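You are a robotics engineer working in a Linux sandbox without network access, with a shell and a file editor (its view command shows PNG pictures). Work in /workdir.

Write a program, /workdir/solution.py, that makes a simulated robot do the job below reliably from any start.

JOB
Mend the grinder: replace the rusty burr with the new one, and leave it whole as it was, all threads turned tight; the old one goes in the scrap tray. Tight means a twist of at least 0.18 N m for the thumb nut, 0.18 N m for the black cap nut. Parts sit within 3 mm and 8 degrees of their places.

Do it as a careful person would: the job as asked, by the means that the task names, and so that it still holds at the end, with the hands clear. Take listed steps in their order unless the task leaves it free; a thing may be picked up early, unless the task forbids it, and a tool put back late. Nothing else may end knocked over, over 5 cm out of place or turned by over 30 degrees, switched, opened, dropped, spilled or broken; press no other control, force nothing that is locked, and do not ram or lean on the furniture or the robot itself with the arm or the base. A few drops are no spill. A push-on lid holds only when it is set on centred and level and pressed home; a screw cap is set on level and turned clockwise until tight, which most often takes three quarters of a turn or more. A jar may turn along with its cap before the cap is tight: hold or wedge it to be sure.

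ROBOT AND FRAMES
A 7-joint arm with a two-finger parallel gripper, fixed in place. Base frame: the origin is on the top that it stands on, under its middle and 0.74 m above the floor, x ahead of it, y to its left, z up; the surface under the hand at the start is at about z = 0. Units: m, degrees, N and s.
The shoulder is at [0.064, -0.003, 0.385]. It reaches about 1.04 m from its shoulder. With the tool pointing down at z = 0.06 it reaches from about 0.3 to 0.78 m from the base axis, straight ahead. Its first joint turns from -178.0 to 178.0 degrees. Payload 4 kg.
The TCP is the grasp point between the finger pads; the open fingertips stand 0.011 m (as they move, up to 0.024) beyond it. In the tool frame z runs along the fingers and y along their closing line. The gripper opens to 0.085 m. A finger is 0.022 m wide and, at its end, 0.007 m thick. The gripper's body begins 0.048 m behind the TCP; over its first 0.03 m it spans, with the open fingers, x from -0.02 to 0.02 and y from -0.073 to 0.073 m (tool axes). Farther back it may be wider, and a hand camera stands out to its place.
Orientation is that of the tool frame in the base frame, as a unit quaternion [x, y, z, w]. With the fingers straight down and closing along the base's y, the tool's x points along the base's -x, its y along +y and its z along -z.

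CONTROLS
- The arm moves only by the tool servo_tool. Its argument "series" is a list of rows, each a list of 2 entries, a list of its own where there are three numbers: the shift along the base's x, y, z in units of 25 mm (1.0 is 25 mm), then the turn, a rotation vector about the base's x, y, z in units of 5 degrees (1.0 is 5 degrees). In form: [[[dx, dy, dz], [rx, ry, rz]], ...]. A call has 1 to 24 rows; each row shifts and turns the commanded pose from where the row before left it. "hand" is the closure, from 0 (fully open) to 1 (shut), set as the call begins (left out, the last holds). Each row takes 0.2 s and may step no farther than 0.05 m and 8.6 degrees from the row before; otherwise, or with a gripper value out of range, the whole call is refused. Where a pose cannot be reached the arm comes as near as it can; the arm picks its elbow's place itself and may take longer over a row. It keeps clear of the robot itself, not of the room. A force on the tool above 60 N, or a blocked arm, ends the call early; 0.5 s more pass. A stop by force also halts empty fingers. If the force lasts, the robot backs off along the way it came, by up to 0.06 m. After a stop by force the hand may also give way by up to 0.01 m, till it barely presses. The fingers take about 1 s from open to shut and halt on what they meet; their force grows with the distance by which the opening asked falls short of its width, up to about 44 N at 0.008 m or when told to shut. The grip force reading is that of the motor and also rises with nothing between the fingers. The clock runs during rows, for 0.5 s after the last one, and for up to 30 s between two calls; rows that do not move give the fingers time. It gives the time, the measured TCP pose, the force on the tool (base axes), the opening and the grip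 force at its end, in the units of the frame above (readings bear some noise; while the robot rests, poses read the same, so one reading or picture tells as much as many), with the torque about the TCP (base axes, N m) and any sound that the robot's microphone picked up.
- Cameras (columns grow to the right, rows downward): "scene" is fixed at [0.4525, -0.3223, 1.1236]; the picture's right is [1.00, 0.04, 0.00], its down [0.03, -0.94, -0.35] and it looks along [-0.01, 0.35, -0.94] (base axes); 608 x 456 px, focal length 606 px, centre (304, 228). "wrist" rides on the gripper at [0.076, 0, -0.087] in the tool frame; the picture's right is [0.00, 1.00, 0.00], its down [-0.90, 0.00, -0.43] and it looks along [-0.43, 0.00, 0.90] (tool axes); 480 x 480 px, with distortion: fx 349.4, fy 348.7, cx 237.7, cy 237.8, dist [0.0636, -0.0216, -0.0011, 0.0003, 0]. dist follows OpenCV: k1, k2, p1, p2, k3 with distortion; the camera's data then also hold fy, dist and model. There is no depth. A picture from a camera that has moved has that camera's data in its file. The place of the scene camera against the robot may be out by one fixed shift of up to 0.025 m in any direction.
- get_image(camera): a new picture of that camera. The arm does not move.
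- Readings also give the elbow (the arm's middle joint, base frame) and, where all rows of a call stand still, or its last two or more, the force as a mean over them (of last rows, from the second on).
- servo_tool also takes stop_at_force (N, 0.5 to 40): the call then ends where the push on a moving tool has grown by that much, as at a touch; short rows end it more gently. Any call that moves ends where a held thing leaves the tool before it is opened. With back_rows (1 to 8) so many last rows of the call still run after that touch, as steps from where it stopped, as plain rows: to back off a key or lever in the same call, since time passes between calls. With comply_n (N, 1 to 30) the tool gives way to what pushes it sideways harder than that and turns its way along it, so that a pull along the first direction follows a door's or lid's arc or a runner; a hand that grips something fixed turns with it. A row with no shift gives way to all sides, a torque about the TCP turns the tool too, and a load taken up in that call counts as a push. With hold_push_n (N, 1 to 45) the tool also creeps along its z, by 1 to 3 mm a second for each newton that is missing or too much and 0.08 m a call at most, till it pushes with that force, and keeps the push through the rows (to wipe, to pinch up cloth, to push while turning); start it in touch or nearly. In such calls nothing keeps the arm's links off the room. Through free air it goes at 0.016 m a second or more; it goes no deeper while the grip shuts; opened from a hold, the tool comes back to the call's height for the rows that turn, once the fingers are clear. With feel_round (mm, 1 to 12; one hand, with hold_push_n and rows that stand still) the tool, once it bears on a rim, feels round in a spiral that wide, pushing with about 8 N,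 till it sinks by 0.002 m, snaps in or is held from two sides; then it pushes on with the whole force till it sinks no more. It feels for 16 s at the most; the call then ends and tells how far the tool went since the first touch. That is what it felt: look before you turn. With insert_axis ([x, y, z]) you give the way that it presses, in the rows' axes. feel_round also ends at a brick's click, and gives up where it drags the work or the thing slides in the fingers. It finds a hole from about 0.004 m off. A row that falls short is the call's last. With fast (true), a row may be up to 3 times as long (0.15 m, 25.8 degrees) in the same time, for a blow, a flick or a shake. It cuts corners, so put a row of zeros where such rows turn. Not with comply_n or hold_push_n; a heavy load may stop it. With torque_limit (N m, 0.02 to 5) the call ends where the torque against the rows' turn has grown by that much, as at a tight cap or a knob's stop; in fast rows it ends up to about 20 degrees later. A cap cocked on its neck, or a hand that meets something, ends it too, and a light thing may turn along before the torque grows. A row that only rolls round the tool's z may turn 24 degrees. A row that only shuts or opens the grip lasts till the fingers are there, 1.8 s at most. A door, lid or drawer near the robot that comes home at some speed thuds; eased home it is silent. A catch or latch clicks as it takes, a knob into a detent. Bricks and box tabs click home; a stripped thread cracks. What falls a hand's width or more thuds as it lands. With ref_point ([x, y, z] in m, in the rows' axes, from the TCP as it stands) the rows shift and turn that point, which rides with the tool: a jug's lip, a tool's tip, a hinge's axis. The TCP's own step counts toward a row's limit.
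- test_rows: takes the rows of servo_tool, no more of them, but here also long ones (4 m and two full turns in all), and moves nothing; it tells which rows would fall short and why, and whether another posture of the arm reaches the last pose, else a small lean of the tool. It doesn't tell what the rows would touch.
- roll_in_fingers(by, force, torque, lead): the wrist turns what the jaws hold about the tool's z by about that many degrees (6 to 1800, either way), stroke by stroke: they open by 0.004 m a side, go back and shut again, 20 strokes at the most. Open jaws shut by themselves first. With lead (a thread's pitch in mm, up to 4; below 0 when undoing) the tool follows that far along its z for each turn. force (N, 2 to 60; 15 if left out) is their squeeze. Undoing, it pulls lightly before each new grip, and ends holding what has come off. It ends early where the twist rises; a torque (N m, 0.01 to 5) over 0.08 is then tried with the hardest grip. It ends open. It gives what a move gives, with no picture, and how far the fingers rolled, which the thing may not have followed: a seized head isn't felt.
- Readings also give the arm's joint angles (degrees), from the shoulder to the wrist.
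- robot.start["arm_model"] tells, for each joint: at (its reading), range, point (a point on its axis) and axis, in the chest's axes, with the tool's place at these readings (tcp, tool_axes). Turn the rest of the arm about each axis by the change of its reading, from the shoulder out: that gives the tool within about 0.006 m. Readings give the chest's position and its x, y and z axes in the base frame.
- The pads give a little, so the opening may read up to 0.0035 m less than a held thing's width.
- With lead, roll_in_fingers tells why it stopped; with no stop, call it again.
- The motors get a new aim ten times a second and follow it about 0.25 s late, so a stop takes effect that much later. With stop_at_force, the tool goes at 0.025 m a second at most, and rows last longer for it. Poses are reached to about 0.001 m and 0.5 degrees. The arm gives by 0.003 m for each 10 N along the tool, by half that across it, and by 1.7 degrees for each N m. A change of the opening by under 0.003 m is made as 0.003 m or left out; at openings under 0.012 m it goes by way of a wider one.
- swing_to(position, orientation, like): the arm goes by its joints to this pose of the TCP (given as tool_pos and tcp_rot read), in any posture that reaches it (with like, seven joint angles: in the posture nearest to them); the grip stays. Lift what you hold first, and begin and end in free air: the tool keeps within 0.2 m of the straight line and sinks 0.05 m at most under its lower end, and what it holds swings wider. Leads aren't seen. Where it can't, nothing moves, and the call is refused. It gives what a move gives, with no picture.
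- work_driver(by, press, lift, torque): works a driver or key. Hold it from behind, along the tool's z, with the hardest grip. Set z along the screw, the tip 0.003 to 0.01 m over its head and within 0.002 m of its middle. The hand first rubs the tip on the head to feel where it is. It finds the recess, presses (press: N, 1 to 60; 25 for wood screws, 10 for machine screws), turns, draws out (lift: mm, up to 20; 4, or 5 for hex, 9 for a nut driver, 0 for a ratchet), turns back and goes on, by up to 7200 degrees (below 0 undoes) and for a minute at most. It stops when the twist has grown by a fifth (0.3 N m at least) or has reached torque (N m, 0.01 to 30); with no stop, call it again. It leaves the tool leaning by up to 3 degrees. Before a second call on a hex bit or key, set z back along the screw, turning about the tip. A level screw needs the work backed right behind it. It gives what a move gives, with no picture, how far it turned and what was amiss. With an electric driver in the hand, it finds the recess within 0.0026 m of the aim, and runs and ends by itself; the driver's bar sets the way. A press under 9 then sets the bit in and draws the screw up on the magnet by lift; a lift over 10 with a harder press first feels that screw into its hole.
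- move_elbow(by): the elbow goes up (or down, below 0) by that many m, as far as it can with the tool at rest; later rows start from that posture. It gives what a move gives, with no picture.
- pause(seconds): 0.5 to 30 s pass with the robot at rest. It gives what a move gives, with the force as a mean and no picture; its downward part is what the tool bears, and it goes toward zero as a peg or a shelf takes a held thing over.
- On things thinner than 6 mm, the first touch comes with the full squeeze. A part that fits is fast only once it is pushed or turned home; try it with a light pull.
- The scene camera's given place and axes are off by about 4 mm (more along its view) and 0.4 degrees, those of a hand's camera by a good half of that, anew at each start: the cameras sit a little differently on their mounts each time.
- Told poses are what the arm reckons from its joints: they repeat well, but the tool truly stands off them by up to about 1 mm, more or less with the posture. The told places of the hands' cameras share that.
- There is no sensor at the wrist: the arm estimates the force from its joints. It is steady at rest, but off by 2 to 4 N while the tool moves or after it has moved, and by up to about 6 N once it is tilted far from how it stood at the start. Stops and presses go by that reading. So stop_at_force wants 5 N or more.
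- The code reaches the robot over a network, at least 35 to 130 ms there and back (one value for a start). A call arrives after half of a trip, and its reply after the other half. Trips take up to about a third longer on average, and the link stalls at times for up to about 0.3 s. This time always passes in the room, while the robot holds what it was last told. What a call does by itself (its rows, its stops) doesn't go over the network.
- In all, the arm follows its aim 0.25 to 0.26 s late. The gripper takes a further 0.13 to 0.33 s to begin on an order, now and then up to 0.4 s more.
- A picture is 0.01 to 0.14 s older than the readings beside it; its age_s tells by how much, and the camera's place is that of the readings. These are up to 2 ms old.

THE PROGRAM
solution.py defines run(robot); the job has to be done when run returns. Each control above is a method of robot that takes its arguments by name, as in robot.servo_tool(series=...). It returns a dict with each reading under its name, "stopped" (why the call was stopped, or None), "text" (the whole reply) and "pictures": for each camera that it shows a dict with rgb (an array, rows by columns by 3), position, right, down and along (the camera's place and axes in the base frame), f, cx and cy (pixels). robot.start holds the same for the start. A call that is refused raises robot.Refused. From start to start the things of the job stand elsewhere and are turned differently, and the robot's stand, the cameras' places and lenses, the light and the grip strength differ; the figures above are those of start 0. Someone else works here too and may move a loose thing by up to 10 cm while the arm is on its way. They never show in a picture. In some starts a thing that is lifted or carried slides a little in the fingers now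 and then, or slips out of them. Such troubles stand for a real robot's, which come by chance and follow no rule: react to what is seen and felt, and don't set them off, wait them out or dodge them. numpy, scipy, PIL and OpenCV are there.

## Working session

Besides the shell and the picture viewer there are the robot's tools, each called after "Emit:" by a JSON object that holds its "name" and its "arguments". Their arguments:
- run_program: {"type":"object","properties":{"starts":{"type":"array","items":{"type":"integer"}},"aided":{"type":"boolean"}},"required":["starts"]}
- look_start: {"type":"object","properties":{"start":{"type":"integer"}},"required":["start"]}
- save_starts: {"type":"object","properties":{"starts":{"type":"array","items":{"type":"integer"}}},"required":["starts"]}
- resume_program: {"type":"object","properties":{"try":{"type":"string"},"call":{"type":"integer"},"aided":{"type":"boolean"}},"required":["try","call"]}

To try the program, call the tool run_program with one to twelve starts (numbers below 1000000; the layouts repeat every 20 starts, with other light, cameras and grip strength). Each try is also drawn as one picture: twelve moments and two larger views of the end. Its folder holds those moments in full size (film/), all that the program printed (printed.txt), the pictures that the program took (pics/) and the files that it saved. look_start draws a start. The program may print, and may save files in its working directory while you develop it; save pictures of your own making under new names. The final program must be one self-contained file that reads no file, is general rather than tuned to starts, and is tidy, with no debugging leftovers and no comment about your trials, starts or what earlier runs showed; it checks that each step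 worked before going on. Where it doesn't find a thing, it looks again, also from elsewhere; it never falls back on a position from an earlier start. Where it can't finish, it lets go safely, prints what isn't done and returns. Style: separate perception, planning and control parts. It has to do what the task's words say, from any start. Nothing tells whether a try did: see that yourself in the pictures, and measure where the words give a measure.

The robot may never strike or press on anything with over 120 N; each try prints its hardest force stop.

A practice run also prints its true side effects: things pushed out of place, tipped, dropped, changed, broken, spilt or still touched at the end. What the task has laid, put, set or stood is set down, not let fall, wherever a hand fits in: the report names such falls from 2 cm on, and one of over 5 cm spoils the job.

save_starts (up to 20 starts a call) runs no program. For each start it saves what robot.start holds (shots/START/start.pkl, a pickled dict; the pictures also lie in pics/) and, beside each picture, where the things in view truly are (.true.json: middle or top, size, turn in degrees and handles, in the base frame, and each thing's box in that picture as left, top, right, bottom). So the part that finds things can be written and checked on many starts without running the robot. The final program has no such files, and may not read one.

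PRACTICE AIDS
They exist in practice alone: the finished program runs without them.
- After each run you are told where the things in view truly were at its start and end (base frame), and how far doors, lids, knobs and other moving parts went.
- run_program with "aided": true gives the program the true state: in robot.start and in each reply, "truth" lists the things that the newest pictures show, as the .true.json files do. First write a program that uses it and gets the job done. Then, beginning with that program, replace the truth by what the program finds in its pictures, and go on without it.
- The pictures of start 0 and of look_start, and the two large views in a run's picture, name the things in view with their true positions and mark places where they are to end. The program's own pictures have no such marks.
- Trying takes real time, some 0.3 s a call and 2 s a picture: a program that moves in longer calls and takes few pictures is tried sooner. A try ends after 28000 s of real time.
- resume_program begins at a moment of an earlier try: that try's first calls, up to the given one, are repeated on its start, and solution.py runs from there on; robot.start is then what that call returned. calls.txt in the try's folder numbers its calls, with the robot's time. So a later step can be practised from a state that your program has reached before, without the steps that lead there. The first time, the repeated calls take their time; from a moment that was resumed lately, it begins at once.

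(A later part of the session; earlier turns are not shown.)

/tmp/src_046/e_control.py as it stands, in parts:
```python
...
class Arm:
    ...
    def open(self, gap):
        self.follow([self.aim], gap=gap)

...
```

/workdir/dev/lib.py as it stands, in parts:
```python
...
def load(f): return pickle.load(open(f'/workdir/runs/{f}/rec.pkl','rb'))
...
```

```bash
cd /workdir; cat dev/rp.py; echo ------; cat dev/rl.py; echo -----; cat dev/wrap.py; echo ----; sed -n 90,120p runs/046_start201/calls.txt | cut -c1-250
```

```text
exec(open('/workdir/dev/lib.py').read())
def calls(run):
    rec=pickle.load(open(f'/workdir/runs/{run}/calls.pkl','rb'))
    return rec
def pic(rec,i):
    r=rec[i][2]; p=dict(next(iter(r['pictures'].values()))) if i else dict(r['pictures']['wrist']); p['rgb']=cv2.imdecode(p['rgb'],1); return p
def gap_at(rec,i):
    while not isinstance(rec[i][2],dict) or 'finger_gap' not in rec[i][2]: i-=1
    return rec[i][2]['finger_gap']
class Done(BaseException): pass
class Replay:
    """Feeds recorded replies to the program; stops before call number `until`+1."""
    class Refused(Exception): pass
    def __init__(s,rec,until): s.rec,s.i,s.until=rec,0,until; s.start=s.un(rec[0][2])
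    @staticmethod
    def un(r):
        r=dict(r); r['pictures']={k:dict(p,rgb=cv2.imdecode(p['rgb'],1)) for k,p in r['pictures'].items()}; return r
    def __getattr__(s,name):
        def call(**k):
            if s.i>=s.until: raise Done
            s.i+=1
            while s.i<len(s.rec) and (s.rec[s.i][0]!=name or s.rec[s.i][1].get('camera')!=k.get('camera')) and s.rec[s.i][0] in('get_image','test_rows'): s.i+=1
            if s.i>=len(s.rec): raise Done
            n,_,r=s.rec[s.i]; globals().get('_STATE',{})['n']=s.i
            if n!=name: print('DIVERGED at',s.i,n,name); raise Done
            if isinstance(r,str): raise s.Refused(r)
            return s.un(r)
        return call
def replay(rec,until):
    job=Repair(Replay(rec,until))
    try: job.run()
    except Done: pass
    return job
def view_at(shop,rec,i):
    v=View(pic(rec,i),shop.wrist_tint,gap_at(rec,i)); v.move_camera(v.pose@shop.wrist_error); return v
def surveyed(run):
    rec=calls(run); job=Repair(Replay(rec,10**6)); job.shop.survey(); return rec,job.shop

def filed(run,name):
    from PIL import Image
    p=json.load(open(f'/workdir/runs/{run}/pics/{name}.json')); p['rgb']=np.array(Image.open(f'/workdir/runs/{run}/pics/{name}.png').convert('RGB')); return p
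------
# replay a run through the present code, with the log: rl.py run [until]
import sys,os,io,contextlib
exec(open('/workdir/dev/rp.py').read()); exec(open('/workdir/dev/wrap.py').read())
os.makedirs('/tmp/rl',exist_ok=True); os.chdir('/tmp/rl')
try: run(Replay(calls(sys.argv[1]),int(sys.argv[2]) if len(sys.argv)>2 else 10**6))
except Done: pass
-----


# ---- development wrapper ----
import pickle as _pickle, traceback as _tb, time as _time, builtins as _bi, functools as _ft, copy as _copy
_LOG = None
_DEPTH = [0]
_STATE = dict(n=0, t=0.0, truth=[], shop=None)
def _log(*a):
    if _LOG:
        _LOG.write(f"{_STATE['n']:4d} {_STATE['t']:6.1f} " + '  ' * _DEPTH[0] + ' '.join(str(x) for x in a) + '\n'); _LOG.flush()
def print(*a):
    _log('PRINT', *a); _bi.print(*a)
def _r(v, k=1, s=1e3): return str(np.round(np.asarray(v, float) * s, k).tolist()).replace(' ', '')
_NAMES = {NEW_BURR: 'new burr', RUSTY_BURR: 'rusty burr', HOPPER: 'grinder hopper', THUMB_NUT: 'thumb nut', COLLAR: 'black collar',
          CRANK: 'grinder crank', CAP_NUT: 'black cap nut', TRAY: 'bmill scrap'}
def _err(kind, pose):
    if pose is None: return 'None'
    c = apply(pose, kind.shape.centre)
    out = f'at {_r(c, 0)} yaw {yaw_of(pose):.0f} tilt {tilt_of(pose):.1f}'
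    T = [t for t in _STATE['truth'] if t['name'] == _NAMES[kind]]
    if T:
        pos = lambda t: np.array(t['centre']) if 'centre' in t else np.array(t['top']) + [0, 0, 0.011]
        t = min(T, key=lambda t: np.linalg.norm(pos(t) - c))
        dy = wrap(yaw_of(pose) - t['yaw'] + (90 if kind in (CRANK, HOPPER) else 0), kind.symmetry) if kind.symmetry else 0
        out += f" ERR {_r(c - pos(t))} dyaw {dy:.1f} truetilt {t.get('tilt')}"
    return out
class _Proxy:
    def __init__(s, robot):
        s._r = robot; s.Refused = robot.Refused; s.start = robot.start; s.rec = [('start', {}, s._pack(robot.start))]
    @staticmethod
    def _pack(r):
        r = dict(r)
        r['pictures'] = {k: dict(p, rgb=cv2.imencode('.png', p['rgb'])[1]) for k, p in (r.get('pictures') or {}).items()}
        return r
    def __getattr__(s, name):
        f = getattr(s._r, name)
        def call(**k):
            _STATE['n'] += 1
            try: r = f(**k)
            except s.Refused as e:
                s.rec.append((name, k, str(e))); _log('.', name, 'REFUSED', str(e)[:300]); raise
            s.rec.append((name, k, s._pack(r)))
            _STATE['t'] = r.get('time', _STATE['t'])
            if name == 'get_image': _STATE['truth'] = r.get('truth') or []; _log('. pic', k['camera'])
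            elif name == 'test_rows':
                if 'every row' not in r['text']: _log('. test', r['text'][:200].replace('\n', '|'))
            else:
                o = {a: (round(b, 2) if isinstance(b, float) else b) for a, b in k.items() if a not in ('series', 'position', 'orientation', 'like')}
                R = np.eye(4); R[:3, :3] = Rotation.from_quat(r['tcp_rot']).as_matrix(); J = r['joint angles']
                tot = np.sum(k['series'], axis=0) if 'series' in k else np.zeros((2, 3))
                _log('.', name[:5], len(k.get('series', [])), f"d{_r(tot[0], 1, 25)} r{_r(tot[1], 0, 5)}", o or '', f"-> p{_r(r['tool_pos'])} h{heading_of(R):.0f} F{_r(r['contact_force'], 1, 1)} Tz{r['wrist_torque'][2]} g{r['finger_gap'] * 1e3:.1f} J{J[2]:.0f},{J[4]:.0f},{J[5]:.0f},{J[6]:.0f}",
                     ('STOP ' + str(r['stopped'])[:70]) if r['stopped'] else '', 'OUTOFREACH' if 'out of reach' in r['text'] else '',
                     *[l[:150] for l in r['text'].split('\n') if l.startswith(('sound', 'felt', 'feel', 'heard')) or 'microphone' in l])
            return r
        return call
def _trace(cls, name, after=None):
    f = getattr(cls, name)
    @_ft.wraps(f)
    def g(self, *a, **k):
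        _log(name.upper(), *[x.name for x in a if isinstance(x, Thing)])
        _DEPTH[0] += 1
        try:
            r = f(self, *a, **k)
            if after: _log('=', after(self, r, *a))
            return r
        finally: _DEPTH[0] -= 1
    setattr(cls, name, g)
def _quiet(cls, name, after):
    f = getattr(cls, name)
    @_ft.wraps(f)
    def g(self, *a, **k):
        outer = not _STATE.get('busy'); _STATE['busy'] = True; t0 = _time.process_time()
        try: r = f(self, *a, **k)
        finally:
            if outer: _STATE['busy'] = False
        if outer: _log('~', name, after(self, r, *a), f'({_time.process_time() - t0:.1f}s)')
        return r
    setattr(cls, name, g)
def _held(s):
    out = f'held {_r(s.held[:3, 3])} crook {tilt_of(tool_pose([0, 0, 0], 0) @ s.held):.1f}'
    return out
def _gerr(s):
    T = [t for t in _STATE['truth0'] if t['name'] == 'grinder hopper']
    out = f'grinder {_r(s.grinder[:3, 3])} yaw {yaw_of(s.grinder):.1f} camerr {_r(s.wrist_error[:3, 3])} scene {_r(s.scene_error[:3, 3])}'
    return out + (f" ERR {_r(s.grinder[:2, 3] - T[0]['centre'][:2])} {wrap(yaw_of(s.grinder) - T[0]['yaw']):.1f}" if T else '')
def _install():
    for n in ('find', '_inspect', 'park', 'set_down', 'let_go', '_unscrew', 'slide_on', 'screw_on', '_start_thread', 'recover', 'line_up', '_tip_back', '_unwind', 'straighten', '_turn_down'):
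        if hasattr(Workshop, n): _trace(Workshop, n)
    _trace(Workshop, 'survey', lambda s, r: _gerr(s))
    _trace(Workshop, 'pick', lambda s, r, t: _held(s) + f' regrasps {s.grasp.regrasps} next {s.grasp.next_pitch:.0f}')
    _trace(Workshop, 'check_hold', lambda s, r: _held(s) + f' slid {r * 1e3:.1f}')
    for n in ('take_off', 'scrap', 'fit', 'check'): _trace(Repair, n)
    for n in ('identify', 'track', 'follow', 'refine', 'either_way_up'):
        _quiet(Finder, n, lambda s, r, *a: f'{_NAMES[s.kind]} {r.score:.2f} ' + _err(s.kind, r.pose))
    _quiet(Finder, 'candidates', lambda s, r, *a: _NAMES[s.kind] + ' ' + '; '.join(f'{m.score:.2f} ' + _r(m.pose[:3, 3], 0) for m in ranked(r)[:4]))
    global measure_grinder
    _mg = measure_grinder
    def measure_grinder(*a):
        r = _mg(*a); _log('~ measure_grinder', round(r[0].score, 2)); return r
_real_run = run
def run(robot):
    global _LOG
    _LOG = open('log.txt', 'w'); _install()
    _STATE['truth0'] = robot.start.get('truth') or []
    p = _Proxy(robot)
    try: _real_run(p)
    except Exception:
        _log(_tb.format_exc()); _bi.print('CRASH', _tb.format_exc()[-600:])
    _log('END cpu', round(_time.process_time()))
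    _pickle.dump(p.rec, open('calls.pkl', 'wb'))
----
90 208.2 s test_rows
91 211.1 s servo_tool
92 213.8 s servo_tool
93 213.9 s get_image
94 214.9 s servo_tool
95 217.0 s servo_tool
96 219.9 s servo_tool
97 221.1 s servo_tool
98 222.9 s servo_tool
99 223.0 s get_image
100 223.2 s test_rows
101 227.0 s servo_tool
102 227.1 s get_image
103 227.3 s test_rows
104 228.3 s servo_tool
105 230.6 s servo_tool
106 230.7 s get_image
107 232.1 s servo_tool
108 235.8 s servo_tool
109 241.9 s servo_tool
110 248.1 s servo_tool
111 254.3 s servo_tool
112 260.4 s servo_tool
113 266.7 s servo_tool
114 273.0 s servo_tool
115 279.3 s servo_tool
116 285.6 s servo_tool
117 291.9 s servo_tool
118 298.1 s servo_tool
119 304.4 s servo_tool
120 310.7 s servo_tool
```

```bash
cd /workdir; cat src/b_things.py
```

```text
# The hand. Its camera stands out on the tool's +x side, which is called its heading.

ARM_AXIS = np.array([0.06, 0.0])
FULL_GAP = 0.0852
CAMERA_MOUNT = shift(0.0758, 0.0, -0.0865) @ turn(y=-25.53) @ turn(z=90)


def tool_pose(position, heading, pitch=0.0):
    """Fingers down and the camera towards `heading`; a positive pitch lifts the camera."""
    return shift(*position) @ turn(z=heading) @ turn(y=-pitch) @ turn(x=180)


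def heading_of(tool):
    return math.degrees(math.atan2(tool[0, 1], -tool[1, 1]))


def bearing_of(point):
    return math.degrees(math.atan2(point[1] - ARM_AXIS[1], point[0] - ARM_AXIS[0]))


def radius_of(point):
    return np.linalg.norm(np.asarray(point)[..., :2] - ARM_AXIS, axis=-1)


def wrist_angle(tool):
    """About where the last joint stands in this pose; it turns 175 degrees either way."""
    return wrap(heading_of(tool) - bearing_of(tool[:3, 3]))


@lru_cache(maxsize=None)
def finger_shape(gap_mm):
    half = gap_mm / 2000
    tip = 0.0245 - 0.0135 * (2 * half / FULL_GAP) ** 2.6
    solids = []
    for side in (1, -1):
        back = side * (half + 0.009)
        solids += [
            box(0.011, 0.0035, tip - 0.038, tip, y=side * (half + 0.0035)),
            Solid(rectangle(0.008, 0.003, tip - 0.010, y=back), rectangle(0.0135, 0.008, tip - 0.040, y=back)),
            Solid(rectangle(0.015, 0.008, tip - 0.042, y=back), rectangle(0.0195, 0.008, -0.062, y=side * 0.016)),
            Solid(rectangle(0.0135, 0.008, tip - 0.045, y=side * (half + 0.02)),
                  rectangle(0.0135, 0.012, -0.05, y=side * (0.052 + 0.2 * half)))]
    return Shape(solids, spacing=0.005)


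def fingers(gap):
    return finger_shape(max(0, round(gap * 1000)))


HAND_BODY = np.vstack([Shape([box(0.02, 0.05, -0.078, -0.048), box(0.035, 0.025, -0.125, -0.075, x=0.066)],
                             spacing=0.01).points]
                      + [circle(0.04 if z > -0.14 else 0.05, z, sides=20) for z in np.arange(-0.08, -0.36, -0.02)])


def hand_points(gap):
    return np.vstack([fingers(gap).points, HAND_BODY])


# The things. Each has its origin under its axis, at its foot; the grinder's x runs through its
# two studs and its crank points along +y.

STUD_X = 0.085
BOARD_HALF, BOARD_TOP = np.array([0.112, 0.062]), 0.07
STUD_TOP, SPINDLE_TOP = 0.087, 0.166
THREAD_PITCH = 0.001
TRAY_FLOOR = 0.004

GRINDER = Shape([box(0.119, 0.07, 0.0, 0.01), box(0.105, 0.055, 0.01, 0.063), box(*BOARD_HALF, 0.063, BOARD_TOP),
                 box(0.005, 0.009, 0.03, 0.04, y=-0.064),
                 box(0.004, 0.004, BOARD_TOP, 0.156), lathe((0.003, 0.156), (0.003, SPINDLE_TOP))]
                + [lathe((0.003, BOARD_TOP), (0.003, STUD_TOP), x=x) for x in (-STUD_X, STUD_X)], spacing=0.003)


@dataclass(eq=False)
class Kind:
    """What a thing looks like, how it can lie and how it is held."""
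    shape: Shape
    colour: str
    symmetry: float             # the turn about its axis after which it looks the same; 0 if round
    fill: float = 0.8           # the share of its outline that shows this colour
    sure: float = 0.33          # the score from which a fit is believed
    grip: float = 0.0           # height of the TCP over its foot when it is held upright
    width: float = 0.0          # between the fingers
    slack: float = 0.016        # how much wider than that the fingers open
    headings: tuple = tuple(range(0, 360, 15))      # of the hand against the thing, the best first
    handle: tuple = None        # where the fingertips can take it when it has fallen over
    rolls: tuple = (0,)         # turns about its y that give the ways it can lie
    flips: tuple = ()           # the same about its x
    steepest: float = 180       # the tilt beyond which it has to be tipped back before it can be taken

    @property
    def gap(self):
        return self.width + self.slack

    def ways_to_lie(self):
        return [turn(y=roll) for roll in self.rolls] + [turn(x=flip) for flip in self.flips]

    def settled(self, pose):
        """About how it comes to lie on the table when it is let go in this pose."""
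        tilt = min(np.abs(self.rolls), key=lambda roll: abs(roll - tilt_of(pose)))
        return resting(self.shape, tilted(pose, self.shape.centre, tilt), 0.0)

    def plainest(self, pose, last):
        """Of poses that look the same: a plain ring counts as upright, a long thing as turned least from `last`."""
        if self.rolls == (0, 90) and tilt_of(pose) > 90:
            return pose @ shift(*2 * self.shape.centre) @ turn(y=180)
        if self.symmetry == 180 and last is not None and pose[:3, 1] @ last[:3, 1] < 0:
            return pose @ turn(z=180)
        return pose


def through_hole(loop, height):
    return [loop + height * UP, loop[::-1]]


THREAD_MOUTH = circle(0.0044, 0.0, sides=12)[::-1]
BURR_SHAPE = Shape([lathe((0.019, 0.0), (0.0215, 0.004), (0.011, 0.024)), lathe((0.012, 0.018), (0.012, 0.036))],
                   through_hole(rectangle(0.0044, 0.0044, 0.0), 0.036))
NEW_BURR = Kind(BURR_SHAPE, 'steel', 90, fill=0.35, sure=0.28, grip=0.05, width=0.024, handle=(0, 0, 0.029),
                rolls=(0, 106, 180))
RUSTY_BURR = replace(NEW_BURR, colour='rust', fill=0.55)
HOPPER = Kind(Shape([box(0.029, 0.1, 0.0, 0.006), lathe((0.025, 0.006), (0.025, 0.024)),
                     lathe((0.025, 0.024), (0.042, 0.0515)), lathe((0.0133, 0.0515), (0.0133, 0.06))],
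                    [circle(0.039, 0.0515), rectangle(0.0075, 0.039, 0.053), circle(0.006, 0.06, sides=16)]
                    + [circle(0.004, 0.006, y=y, sides=12) for y in (-STUD_X, STUD_X)], spacing=0.003),
              'red', 180, fill=0.6, grip=0.07, width=0.026, slack=0.008, headings=(-90, 90), rolls=(0, 75),
              steepest=25)
THUMB_NUT = Kind(Shape([lathe((0.0079, 0.0), (0.0079, 0.008)), lathe((0.0133, 0.008), (0.0133, 0.022))],
                       [THREAD_MOUTH, circle(0.0034, 0.022, sides=12)]),
                 'yellow', 0, grip=0.034, width=0.026, slack=0.012, handle=(0, 0, 0.015), rolls=(0, 90, 180))
COLLAR = Kind(Shape([lathe((0.017, 0.0), (0.017, 0.014))], through_hole(circle(0.0076, 0.0, sides=16), 0.014)),
              'black', 0, grip=0.0265, width=0.034, handle=(0, 0, 0.007), rolls=(0, 90))
CRANK = Kind(Shape([box(0.012, 0.012, 0.0, 0.012), box(0.0075, 0.043, 0.0, 0.01, y=0.055),
                    lathe((0.0065, 0.01), (0.012, 0.0255), (0.012, 0.0405), (0.0058, 0.048), y=0.088)],
                   through_hole(rectangle(0.0045, 0.0045, 0.0), 0.012)),
             'steel', 360, fill=0.5, grip=0.026, width=0.024, headings=(-90, 90), handle=(0, 0.088, 0.033),
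             rolls=(0, 82, -82), flips=(159,), steepest=125)
CAP_NUT = Kind(Shape([lathe((0.013, 0.0), (0.013, 0.015), (0.0113, 0.0193), (0.0065, 0.0214), (0.001, 0.022))],
                     [THREAD_MOUTH]),
               'black', 0, grip=0.028, width=0.026, slack=0.012, handle=(0, 0, 0.01), rolls=(0, 90, 180))
TRAY = Kind(Shape([box(0.065, 0.05, 0.0, TRAY_FLOOR)]
                  + [box(0.0015, 0.05, 0.0, 0.03, x=x) for x in (-0.0635, 0.0635)]
                  + [box(0.065, 0.0015, 0.0, 0.03, y=y) for y in (-0.0485, 0.0485)], spacing=0.004), 'blue', 180)

# The colours that each body may be taken for.
LOOKS = {GRINDER: (), TRAY.shape: (), BURR_SHAPE: ('steel', 'rust'), HOPPER.shape: ('rust',), CRANK.shape: ('steel',),
         THUMB_NUT.shape: ('yellow', 'rust'), COLLAR.shape: ('black', 'steel'), CAP_NUT.shape: ('black', 'steel')}


@dataclass(eq=False)
class Thing:
    name: str
    kind: Kind
    seat: np.ndarray = None     # its place in the grinder's frame
    threaded: bool = False
    pose: np.ndarray = None     # where it stands; None while it is held or not known
    last: np.ndarray = None     # where it was last seen or let go
    tight: bool = False         # whether the hand has turned it tight
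    failed_grasps: list = field(default_factory=list)       # poses of the hand, since it last held the thing
    empty_places: list = field(default_factory=list)        # where pictures showed it but the fingers found nothing


def grinder_parts():
    """The parts of the whole grinder, in the order in which they come off."""
    return [Thing('cap nut', CAP_NUT, shift(z=0.156), threaded=True),
            Thing('crank', CRANK, shift(z=0.144)),
            Thing('collar', COLLAR, shift(z=0.13)),
            Thing('left thumb nut', THUMB_NUT, shift(-STUD_X, 0.0, 0.076), threaded=True),
            Thing('right thumb nut', THUMB_NUT, shift(STUD_X, 0.0, 0.076), threaded=True),
            Thing('hopper', HOPPER, shift(z=BOARD_TOP) @ turn(z=90)),
            Thing('rusty burr', RUSTY_BURR, shift(z=BOARD_TOP))]


def resting(shape, pose, level):
    """The pose raised or lowered till the shape stands on this level."""
    return shift(z=level - apply(pose, shape.corners)[:, 2].min()) @ pose
```

```bash
cd /workdir; cat src/c_perception.py; sed -n 1,50p runs/046_start201/calls.txt | cut -c1-200 | paste -sd' '; ls runs/046_start201/pics | grep png | head -30 | paste -sd' '
```

```text
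# ======================================================================================
# Perception
# ======================================================================================

# How far a pose may be off before a fit: along and about x, y and z.
ON_LEVEL = (0.004, 0.004, 0.0001, 0.1, 0.1, 15)
CROOKED = (0.004, 0.004, 0.004, 10, 10, 10)
ON_POST = (0.0002, 0.0002, 0.004, 0.1, 0.1, 6)
IN_FINGERS = (0.00005, 0.00005, 0.002, 0.1, 0.1, 0.1)
SHIFTED = (0.0007, 0.0005, 0.003, 2, 3, 3)

DOUBT = 0.1     # a score this close to the one that is believed does not settle the matter


class View:
    """A picture with its camera. `gap` is the finger gap if the hand's camera took it."""

    def __init__(self, picture, tint=None, gap=None):
        rgb = picture['rgb'].astype(np.float32)
        self.size = np.array(rgb.shape[1::-1])
        self.focal = np.array([picture['f'], picture.get('fy', picture['f'])])
        self.middle = np.array([picture['cx'], picture['cy']])
        self.distortion = np.array(picture.get('dist', np.zeros(5)), float)
        axes = np.column_stack([picture['right'], picture['down'], picture['along']])
        self.pose = shift(*picture['position']) @ turn(*Rotation.from_matrix(axes).as_rotvec(degrees=True))
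        self.tool = None if gap is None else self.pose @ inverse(CAMERA_MOUNT)
        self.hand = [] if gap is None else [(fingers(gap), self.tool)]
        self.light = cv2.GaussianBlur((rgb / 255) ** 2.2, (0, 0), 0.7)
        logs = np.log(cv2.GaussianBlur(rgb, (0, 0), 1.0) + 8)
        across, down = (cv2.Sobel(logs, cv2.CV_32F, *order) / 8 for order in ((1, 0), (0, 1)))
        self.slopes = np.dstack([(a * b).mean(axis=2) for a, b in ((across, across), (across, down), (down, down))])
        self.chroma, self.level = logs[..., [0, 2]] - logs[..., [1]], logs.max(axis=2)
        if tint is None:
            tint = np.median(self.chroma[self.level > np.percentile(self.level, 60)], axis=0)
        self._balance(tint)
        self.move_camera(self.pose)

    def move_camera(self, pose):
        self.pose = pose
        self.hand_mask = self.silhouette(self.hand, grow=8)

    def add_to_hand(self, shape, held):
        self.hand.append((shape, self.tool @ held))
        self.move_camera(self.pose)

    def balance_on(self, points):
        """Take the table's colour from these points, most of which show it."""
        pixels = np.round(self.project(points)).astype(int).clip(0, self.size - 1)
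        self._balance(np.median(self.chroma[pixels[:, 1], pixels[:, 0]], axis=0))

    def _balance(self, tint):
        """Colours are log ratios against the table, which cancels the camera's cast and exposure."""
        plain = self.level > np.percentile(self.level, 80)
        for tolerance in (0.08, 0.05, 0.03):
            near = (np.linalg.norm(self.chroma - tint, axis=2) < tolerance) & (self.level > np.median(self.level) - 0.3)
            if near.mean() > 0.05:
                plain, tint = near, np.median(self.chroma[near], axis=0)
        self.tint = tint
        red, blue = np.moveaxis(self.chroma - tint, 2, 0)
        bright = self.level - np.median(self.level[plain])
        warmth = np.clip((red - blue) / 2, 0, np.clip(-0.25 * bright, 0, 0.07))
        table = (np.hypot(red - warmth, blue + warmth) < 0.055) & (bright > -0.6)
        black = (bright < -0.55) & (red < 0.12) & (blue > 0.04) & (blue < 0.5)
        # Steel mirrors the table, so it also shows by its flutes and edges. The crank's knob is tan.
        rough = cv2.morphologyEx(bright, cv2.MORPH_GRADIENT, disc(2)) > 0.16
        steel = opened((rough | ~table) & (red < 0.2) & (np.abs(blue - 0.1) < 0.35), 2)
        steel = opened(ndimage.binary_fill_holes(~opened(~steel, 3)), 4)
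        self.masks = {'table': table,
                      'glare': (self.level > np.log(250)) & (bright > 0.05),
                      'steel': steel,
                      'yellow': (blue < -0.35) & (red < 0.4),
                      'red': (red > 0.42) & (blue > 0.0),
                      'rust': (red > 0.2) & (red - blue > 0.41) & (blue > -0.35),
                      'blue': (blue > 0.45) & (red < -0.15),
                      'black': black,
                      'matt black': grown(opened(black, 6), 3)}

    def mask(self, colour):
        return self.masks[colour] & ~self.hand_mask

    def pixels(self, points):
        """Pixels of points in the camera's frame."""
        x, y = (points[:, :2] / np.maximum(points[:, 2:], 0.005)).T
        k1, k2, p1, p2, k3 = self.distortion
        r = np.minimum(x * x + y * y, 1.5)
        gain = 1 + r * (k1 + r * (k2 + r * k3))
        bent = [x * gain + 2 * p1 * x * y + p2 * (r + 2 * x * x), y * gain + p1 * (r + 2 * y * y) + 2 * p2 * x * y]
        return np.column_stack(bent) * self.focal + self.middle

    def project(self, points):
        return self.pixels(apply(inverse(self.pose), points))

    def lookup(self, mask, points):
        """The mask's value at each point; False outside the picture."""
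        pixels = np.round(self.project(points)).astype(int)
        inside = ((pixels >= 0) & (pixels < self.size)).all(axis=1)
        pixels[~inside] = 0
        return inside & mask[pixels[:, 1], pixels[:, 0]]

    def on_level(self, pixel, level):
        """The point at that height which a pixel shows."""
        ideal = cv2.undistortPoints(((pixel - self.middle) / self.focal).reshape(1, 1, 2), np.eye(3), self.distortion)
        ray = self.pose[:3, :3] @ np.append(ideal, 1.0)
        return self.pose[:3, 3] + ray * (level - self.pose[2, 3]) / min(ray[2], -1e-3)

    def silhouette(self, bodies, grow=0):
        mask = np.zeros(self.size[::-1], np.uint8)
        for shape, pose in bodies:
            to_camera = inverse(self.pose) @ pose
            for solid in shape.solids:
                corners = apply(to_camera, solid.corners)
                if corners[:, 2].min() > 0.0:
                    outline = cv2.convexHull(np.round(self.pixels(corners).clip(-4000, 4000) * 4).astype(np.int32))
                    cv2.fillConvexPoly(mask, outline, 1, shift=2)
        return grown(mask, grow)

    def edge_support(self, shape, pose, offsets):
        """How much of the shape's edges would lie on the picture's, for each offset of its position."""
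        points, spans = shape.visible_edges(apply(inverse(pose), self.pose[:3, 3]))
        every = slice(None, None, len(points) // 120 + 1)
        pixels = self.project(apply(pose, points[every]))
        along = self.project(apply(pose, points[every] + spans[every])) - pixels
        x, y = unit(along).T
        centre = apply(pose, [shape.centre])
        moved = (pixels + (self.project(centre + offsets) - self.project(centre))[:, None]).astype(np.float32)
        slopes = cv2.remap(self.slopes * ~self.hand_mask[..., None], moved[..., 0], moved[..., 1], cv2.INTER_LINEAR)
        energy = np.maximum((slopes * np.column_stack([y * y, -2 * x * y, x * x])).sum(axis=2), 0)
        return energy / (energy + 0.05 ** 2) @ np.linalg.norm(along, axis=1)

    def match_edges(self, shape, to_camera, reach, scenery):
        """Look up to `reach` pixels to either side of the shape's visible edges for edges in the picture."""
        points, spans = shape.visible_edges(inverse(to_camera)[:3, 3])
        seen = apply(to_camera, points)
        pixels = self.pixels(seen)
        keep = (seen[:, 2] > 0.02) & ((pixels > reach + 3) & (pixels < self.size - reach - 4)).all(axis=1)
        for other, pose in self.hand + scenery:
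            to_other = inverse(pose) @ self.pose
            keep[keep] = ~other.hides(apply(to_other, seen[keep]), to_other[:3, 3])
        points, pixels = points[keep], pixels[keep]
        along = self.pixels(apply(to_camera, points + spans[keep])) - pixels
        normals = unit(along)[:, ::-1] * [1, -1]
        offsets, weights = self._nearest_edges(pixels, normals, reach) if keep.any() else (np.zeros(0), np.zeros(0))
        return Edges(points, pixels + offsets[:, None] * normals, normals, weights, np.linalg.norm(along, axis=1))

    def _nearest_edges(self, pixels, normals, reach):
        steps = np.arange(-reach - 1, reach + 1.01, 0.5)
        grid = (pixels[:, None] + steps[:, None] * normals[:, None]).astype(np.float32)
        profile = cv2.remap(self.light, grid[..., 0], grid[..., 1], cv2.INTER_LINEAR)
        slope = np.linalg.norm(profile[:, 2:] - profile[:, :-2], axis=2)
        before, here, after = slope[:, :-2], slope[:, 1:-1], slope[:, 2:]
        grey = (profile[:, 2:-2].mean(axis=2) + 1e-4) ** (1 / 2.2)
        contrast = here / (2.2 * grey ** 1.2 * (grey + 0.12))
        strength = contrast ** 2 / (contrast ** 2 + 0.08 ** 2) * ((here >= before) & (here > after))
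        steps = steps[2:-2]
        best = np.arange(len(pixels)), (strength * np.exp(-0.5 * (steps / reach) ** 2)).argmax(axis=1)
        peak = (before - after)[best] / np.minimum((before - 2 * here + after)[best], -1e-9)
        return steps[best[1]] + 0.25 * peak.clip(-1, 1), strength[best]


@dataclass
class Edges:
    """Points of a shape, the picture's edges found for them, and how clear and how long those are."""
    points: np.ndarray
    pixels: np.ndarray
    normals: np.ndarray
    weights: np.ndarray
    lengths: np.ndarray


@dataclass
class Match:
    pose: np.ndarray
    score: float


def best(matches):
    return max(matches, key=lambda match: match.score, default=Match(None, 0.0))


def ranked(matches):
    return sorted(matches, key=lambda match: -match.score)


def disc(radius):
    return cv2.getStructuringElement(cv2.MORPH_ELLIPSE, (2 * radius + 1, 2 * radius + 1))


def opened(mask, radius):
    return cv2.morphologyEx(mask.astype(np.uint8), cv2.MORPH_OPEN, disc(radius)) > 0


def grown(mask, radius):
    return cv2.dilate(mask.astype(np.uint8), disc(radius)) > 0


def nudge(change):
    """Pose of three shifts and three turns."""
    return shift(*change[:3]) @ turn(*change[3:6])


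def fit_edges(shape, views, to_camera, spread, reaches, scenery=()):
    """Find the numbers x, expected within `spread` of zero, that lay the shape on the pictures' edges.

    `to_camera(x, view)` is the shape's pose in a camera. Returns x and the share of the
    shape's visible edges that the pictures then confirm.
    """
    spread = np.array(spread, float)
    x, score = np.zeros(len(spread)), 0.0
    for reach in reaches:
        found = [view.match_edges(shape, to_camera(x * spread, view), reach, list(scenery)) for view in views]

        def misses(at):
            return np.concatenate([((view.pixels(apply(to_camera(at * spread, view), edges.points)) - edges.pixels)
                                    * edges.normals).sum(axis=1) for view, edges in zip(views, found)])

        evidence = np.concatenate([edges.weights * edges.lengths for edges in found])
        miss, step = misses(x), np.zeros(len(x))
        slopes = np.column_stack([(misses(x + 1e-3 * axis) - miss) / 1e-3 for axis in np.eye(len(x))])
        for scale in (reach, reach / 2, reach / 4):
            weights = evidence / 2.5 / (1 + ((miss + slopes @ step) / scale) ** 2)
            step = -np.linalg.solve(slopes.T @ (weights[:, None] * slopes) + np.eye(len(x)),
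                                    slopes.T @ (weights * miss) + x)
        x = x + step
        confirmed = evidence @ np.exp(-0.5 * ((miss + slopes @ step) / 0.8) ** 2)
        score = confirmed / (sum(edges.lengths.sum() for edges in found) + 30)
    return x * spread, float(score)


def fit_pose(shape, views, pose, spread, scenery, axes):
    """Refine a pose; `spread` is how far it may be off along and about `axes`.

    Blur and shade make things look a little larger or smaller, so the size is fitted too.
    """
    rest, middle = inverse(axes) @ pose, shift(*shape.centre)

    def to_camera(x, view):
        swell = middle @ np.diag([1 + x[6]] * 3 + [1]) @ inverse(middle)
        return inverse(view.pose) @ axes @ nudge(x) @ rest @ swell

    spread = (*spread, 0.0004 / np.abs(shape.corners - shape.centre).max())
    change, score = fit_edges(shape, views, to_camera, spread, (6, 4, 3, 2, 2), scenery)
    return Match(axes @ nudge(change) @ rest, score)


def slide(shape, views, pose, reach=0.012):
    """Shift a pose sideways to where the shape's edges meet the most edges of the pictures."""
    steps = np.arange(-reach, reach + 0.0005, 0.001)
    offsets = np.stack(np.meshgrid(steps, steps, 0.0), axis=-1).reshape(-1, 3)
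    return shift(*offsets[sum(view.edge_support(shape, pose, offsets) for view in views).argmax()]) @ pose


def blobs(mask, split=0):
    """Each patch of a mask with its area and middle; also the lumps of a patch that are thicker than `split`."""
    count, labels, stats, middles = cv2.connectedComponentsWithStats(mask.astype(np.uint8))
    areas = stats[:, cv2.CC_STAT_AREA]
    found = [(labels == i, areas[i], middles[i]) for i in range(1, count) if areas[i] >= 20]
    lumps = blobs(opened(mask, split)) if split else []
    return found + [lump for lump in lumps if lump[1] < 0.6 * areas[labels[lump[0]][0]]]


def spot_grinder(view):
    """Rough pose of the grinder, front and back unknown: two yellow nuts with the red hopper between."""
    nuts = [view.on_level(middle, 0.094) for _, _, middle in blobs(view.mask('yellow'))]
    red = view.mask('red')
    plate = np.vstack([circle(0.015, 0.076, x=x) for x in (-0.056, 0.056)] + [circle(0.036, 0.115)])
    matches = [Match(None, 0.25)]
    for i, one in enumerate(nuts):
        for other in nuts[:i]:
            x, y, _ = (one + other) / 2
            misfit = abs(np.linalg.norm(one - other) / (2 * STUD_X) - 1)
            if misfit < 0.12 and 0.2 < radius_of([x, y]) < 0.9:
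                pose = shift(x, y) @ turn(z=math.degrees(math.atan2(*(one - other)[1::-1])))
                matches.append(Match(pose, view.lookup(red, apply(pose, plate)).mean() - misfit))
    return best(matches).pose


def measure_grinder(views, rough, parts):
    """Fit the whole grinder and the mounting error of the hand's camera to pictures from several sides."""
    solids = GRINDER.solids + [Solid(apply(part.seat, solid.corners))
                               for part in parts for solid in part.kind.shape.solids]
    whole = Shape(solids, [apply(part.seat, loop) for part in parts for loop in part.kind.shape.loops], spacing=0.003)
    spread = [0.005, 0.005, 0.001, 0, 0, 2] + [0.003, 0.003, 0.003, 0.3, 0.3, 0.3]
    fits = []
    for start in (rough, rough @ turn(z=180)):
        x, score = fit_edges(whole, views, lambda x, view: inverse(view.pose @ nudge(x[6:])) @ start @ nudge(x),
                             spread, (10, 8, 6, 4, 3, 2, 2))
        fits.append((Match(start @ nudge(x), score), nudge(x[6:])))
    return max(fits, key=lambda fit: fit[0].score)


class Finder:
    """Looks for one kind of thing among the bodies whose places are known."""

    def __init__(self, kind, grinder, scenery):
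        self.kind, self.grinder, self.scenery = kind, grinder, scenery
        self._patches = lru_cache(maxsize=None)(self._unexplained)

    def _unexplained(self, view):
        """Pixels of the thing's colour that no known body accounts for."""
        similar = [(shape, pose) for shape, pose in self.scenery if self.kind.colour in LOOKS[shape]]
        return opened(view.mask(self.kind.colour) & ~view.silhouette(similar, grow=4), 1)

    def hidden(self, view, pose):
        """Whether known bodies would hide much of the thing in this pose."""
        points = apply(pose, self.kind.shape.points)
        behind = [shape.hides(apply(inverse(other), points), apply(inverse(other), view.pose[:3, 3]))
                  for shape, other in self.scenery]
        return np.any(behind, axis=0).mean() > 0.5

    def sightings(self, view):
        """For each patch of the right colour and size on the table or the grinder, the poses that would give it."""
        hidden = view.silhouette(self.scenery, grow=3) | view.hand_mask
        ground = view.mask('table') | hidden
        found = []
        for patch, area, middle in blobs(self._patches(view), split=7):
            if ground[grown(patch, 8) & ~grown(patch, 4)].mean() > 0.4:
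                found.append(self._explain(view, patch, area, middle, hidden))
        return list(filter(None, found))

    def _levels(self, view, pixel):
        """Heights of the surfaces that a thing seen at this pixel may be standing on."""
        def local(level):
            return apply(inverse(self.grinder), view.on_level(pixel, level + self.kind.shape.centre[2]))[:2]

        levels = [] if (np.abs(local(0.0)) < BOARD_HALF).all() else [0.0]
        levels += [level for level in (BOARD_TOP, 0.076, 0.085) if (np.abs(local(level)) < BOARD_HALF).all()]
        reach = 0.02 + np.linalg.norm(self.kind.shape.centre[:2])
        return levels + [level for level in (0.1, 0.115, 0.13, 0.144, 0.156, 0.165)
                         if np.linalg.norm(local(level)) < reach]

    def _explain(self, view, patch, area, middle, hidden):
        shape, matches = self.kind.shape, []
        step = 6 if np.ptp(shape.corners, axis=0).max() > 0.1 else 22.5
        for level in self._levels(view, middle):
            for lying in self.kind.ways_to_lie():
                period = 360 if 1 < tilt_of(lying) < 179 else self.kind.symmetry
                tries = []
                for yaw in np.arange(0, max(period, 1), step):
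                    pose = resting(shape, turn(z=yaw) @ lying, level)
                    match = self._lay_over(view, pose, patch, area, middle, hidden)
                    if match is None:
                        break
                    tries.append(match)
                matches += ranked(tries)[:2 if step < 10 else 4]
        return ranked(match for match in matches if match.score > 0.35 * self.kind.fill)

    def _lay_over(self, view, pose, patch, area, middle, hidden):
        """Slide the pose under a patch and score the overlap; None if their sizes differ too much."""
        centre = apply(pose, self.kind.shape.centre)
        target = view.on_level(middle, centre[2])
        pose = shift(*(target - centre)) @ pose
        for last in (False, True):
            outline = view.silhouette([(self.kind.shape, pose)]) & (patch | ~hidden)
            moments = cv2.moments(outline.astype(np.uint8), True)
            if not 0.25 * area < moments['m00'] < 3 * area / self.kind.fill:
                return None
            if last:
                shared = np.count_nonzero(outline & patch)
                return Match(pose, shared / (area + moments['m00'] - shared))
            drawn = np.array([moments['m10'], moments['m01']]) / moments['m00']
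            pose = shift(*(target - view.on_level(drawn, centre[2]))) @ pose

    def candidates(self, view):
        """Places worth a closer look."""
        return [best(self.track([view], match.pose) for match in matches[:3]) for matches in self.sightings(view)]

    def identify(self, views, guess):
        """The best explanation of what close pictures show near a guessed pose."""
        shape = self.kind.shape
        near = apply(guess, shape.centre)
        poses = [match.pose for view in views for matches in self.sightings(view) for match in matches
                 if np.linalg.norm((apply(match.pose, shape.centre) - near)[:2]) < 0.05]
        poses.append(slide(shape, views, guess, reach=0.03))
        fits = ranked(self.track(views, pose) for pose in poses)
        raised = apply(fits[0].pose, shape.corners)[:, 2].min() > 0.01
        if fits[0].score > 0.1 and (raised or fits[0].score < self.kind.sure + DOUBT):
            others = {round(tilt_of(fit.pose), -1): fit for fit in fits[:2:-1]}
            crooked = self._fit_crooked(views, fits[:3] + ranked(others.values()))
            fits = [crooked] if crooked.score > fits[0].score + 0.06 else fits
        match = self.either_way_up(views, fits[0])
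        return match if self._could_be_real(views, match.pose) else Match(match.pose, 0.0)

    def _could_be_real(self, views, pose):
        """A real thing is not sunk in the table. Paper is as grey as steel, but its grey goes on round a drawing."""
        outlines = [view.silhouette([(self.kind.shape, pose)]) for view in views]
        rings = [grown(outline, 14) & ~grown(outline, 6) for outline in outlines]
        drawn = self.kind.colour == 'steel' and all((self._patches(view) & ring).sum() > 0.4 * ring.sum()
                                                    for view, ring in zip(views, rings))
        return not drawn and apply(pose, self.kind.shape.corners)[:, 2].min() > -0.006

    def _fit_crooked(self, views, fits):
        """The best fit among poses that lean, as on an edge or on another thing; a random search in rounds."""
        shape, chance = self.kind.shape, np.random.default_rng(0)
        reach = np.minimum(30, np.degrees(0.015 / np.abs(shape.corners - shape.centre).max(axis=0)[[1, 0]]))
        for count in (60, 30):
            crooked = []
            for match in itertools.islice(itertools.cycle(fits), count):
                axes = placed_at(match.pose, apply(match.pose, shape.centre))
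                foot = apply(match.pose, shape.corners)[:, 2].min() + chance.choice([0, 0, 0.01, 0.02])
                lean = turn(*chance.uniform(-reach, reach) * chance.choice([0, 1, 1, 1]))
                pose = resting(shape, axes @ lean @ inverse(axes) @ match.pose, foot)
                crooked.append(self.refine(views, slide(shape, views, pose), CROOKED))
            fits = ranked(fits + [self.refine(views, match.pose, CROOKED) for match in ranked(crooked)[:5]])[:3]
        return fits[0]

    def either_way_up(self, views, match):
        """A nut has much the same outline from both ends, so try it turned over as well."""
        if 180 not in self.kind.rolls:
            return match
        other = self.refine(views, match.pose @ shift(z=2 * self.kind.handle[2]) @ turn(y=180), SHIFTED)
        return other if other.score > match.score + 0.02 else match

    def track(self, views, pose):
        """Fit a thing that lies as the pose says, but maybe a little to one side."""
        return self.refine(views, slide(self.kind.shape, views, pose), ON_LEVEL)

    def follow(self, views, pose, spread, axes):
        """Fit a thing that may have slid along the z of `axes` or swung about their y."""
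        match = self.refine(views, pose, spread, axes)
        if match.score > self.kind.sure + 0.12:
            return match
        moved = best(self.refine(views, axes @ shift(z=slid) @ turn(y=swung) @ inverse(axes) @ pose, SHIFTED, axes)
                     for slid in (-0.008, -0.004, 0, 0.004, 0.008) for swung in range(-24, 25, 6))
        return moved if moved.score > match.score + 0.06 else match

    def refine(self, views, pose, spread, axes=None):
        axes = shift(*apply(pose, self.kind.shape.centre)) if axes is None else axes
        match = fit_pose(self.kind.shape, views, pose, spread, self.scenery, axes)
        return Match(match.pose, match.score * self._colour_agreement(views, match.pose))

    def _colour_agreement(self, views, pose):
        """1 if the thing's colour fills its outline and ends there, else less."""
        shared = either = 0
        for view in views:
            outline = view.silhouette([(self.kind.shape, pose)])
            colour = view.mask(self.kind.colour) | view.mask('glare')
            if self.kind.colour == 'steel':     # the grinder's dark disc is about as wide as the burr
                colour &= ~(view.mask('matt black') & view.silhouette([(GRINDER, self.grinder)]))
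            shared += np.count_nonzero(outline & colour)
            either += np.count_nonzero((outline & ~view.hand_mask) | (self._patches(view) & grown(outline, 8)))
        return min(1.0, shared / (either + 1) / self.kind.fill)
1 1.2 s servo_tool 2 1.2 s get_image 3 8.9 s swing_to 4 10.4 s servo_tool 5 10.4 s get_image 6 13.3 s servo_tool 7 16.1 s servo_tool 8 16.1 s get_image 9 19.0 s servo_tool 10 21.9 s servo_tool 11 22.0 s get_image 12 24.9 s servo_tool 13 27.9 s servo_tool 14 27.9 s get_image 15 29.1 s get_image 16 33.8 s servo_tool 17 33.9 s get_image 18 37.7 s servo_tool 19 37.8 s get_image 20 43.8 s servo_tool 21 43.9 s get_image 22 47.7 s servo_tool 23 47.8 s get_image 24 51.9 s test_rows 25 53.1 s servo_tool 26 55.9 s servo_tool 27 56.0 s get_image 28 56.2 s test_rows 29 57.2 s servo_tool 30 59.5 s servo_tool 31 59.6 s get_image 32 61.1 s servo_tool 33 65.0 s servo_tool 34 71.1 s servo_tool 35 77.3 s servo_tool 36 83.3 s servo_tool 37 89.9 s servo_tool 38 96.0 s servo_tool 39 102.4 s servo_tool 40 108.3 s servo_tool 41 114.7 s servo_tool 42 120.8 s servo_tool 43 127.3 s servo_tool 44 133.4 s servo_tool 45 139.4 s servo_tool 46 145.6 s servo_tool 47 151.8 s servo_tool 48 157.9 s servo_tool 49 159.7 s servo_tool 50 159.8 s get_image
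000_scene.png 000_wrist.png 002_scene.png 006_wrist.png 010_wrist.png 014_wrist.png 018_wrist.png 019_scene.png 021_wrist.png 024_wrist.png 027_wrist.png 029_wrist.png 034_wrist.png 039_wrist.png 071_scene.png 075_wrist.png 082_wrist.png 087_wrist.png 091_wrist.png 093_scene.png 097_wrist.png 104_wrist.png 107_wrist.png 112_wrist.png 114_scene.png 118_wrist.png 125_wrist.png 128_wrist.png 132_wrist.png 157_scene.png
```

```bash
cd /workdir; python - <<'E'
from PIL import Image, ImageDraw
import glob, json
fs=sorted(glob.glob('runs/046_start201/pics/*.png'))[:20]
W=Image.new('RGB',(5*384,4*384))
for i,f in enumerate(fs):
    im=Image.open(f); im.thumbnail((384,384))
    j=json.load(open(f[:-3]+'json'))
    ImageDraw.Draw(im).text((3,3),f.split('/')[-1]+' '+str([round(x,3) for x in j['position']]),fill='cyan')
    W.paste(im,((i%5)*384,(i//5)*384))
W.save('/tmp/m201b.png')
E
```

```text
(no output)
```

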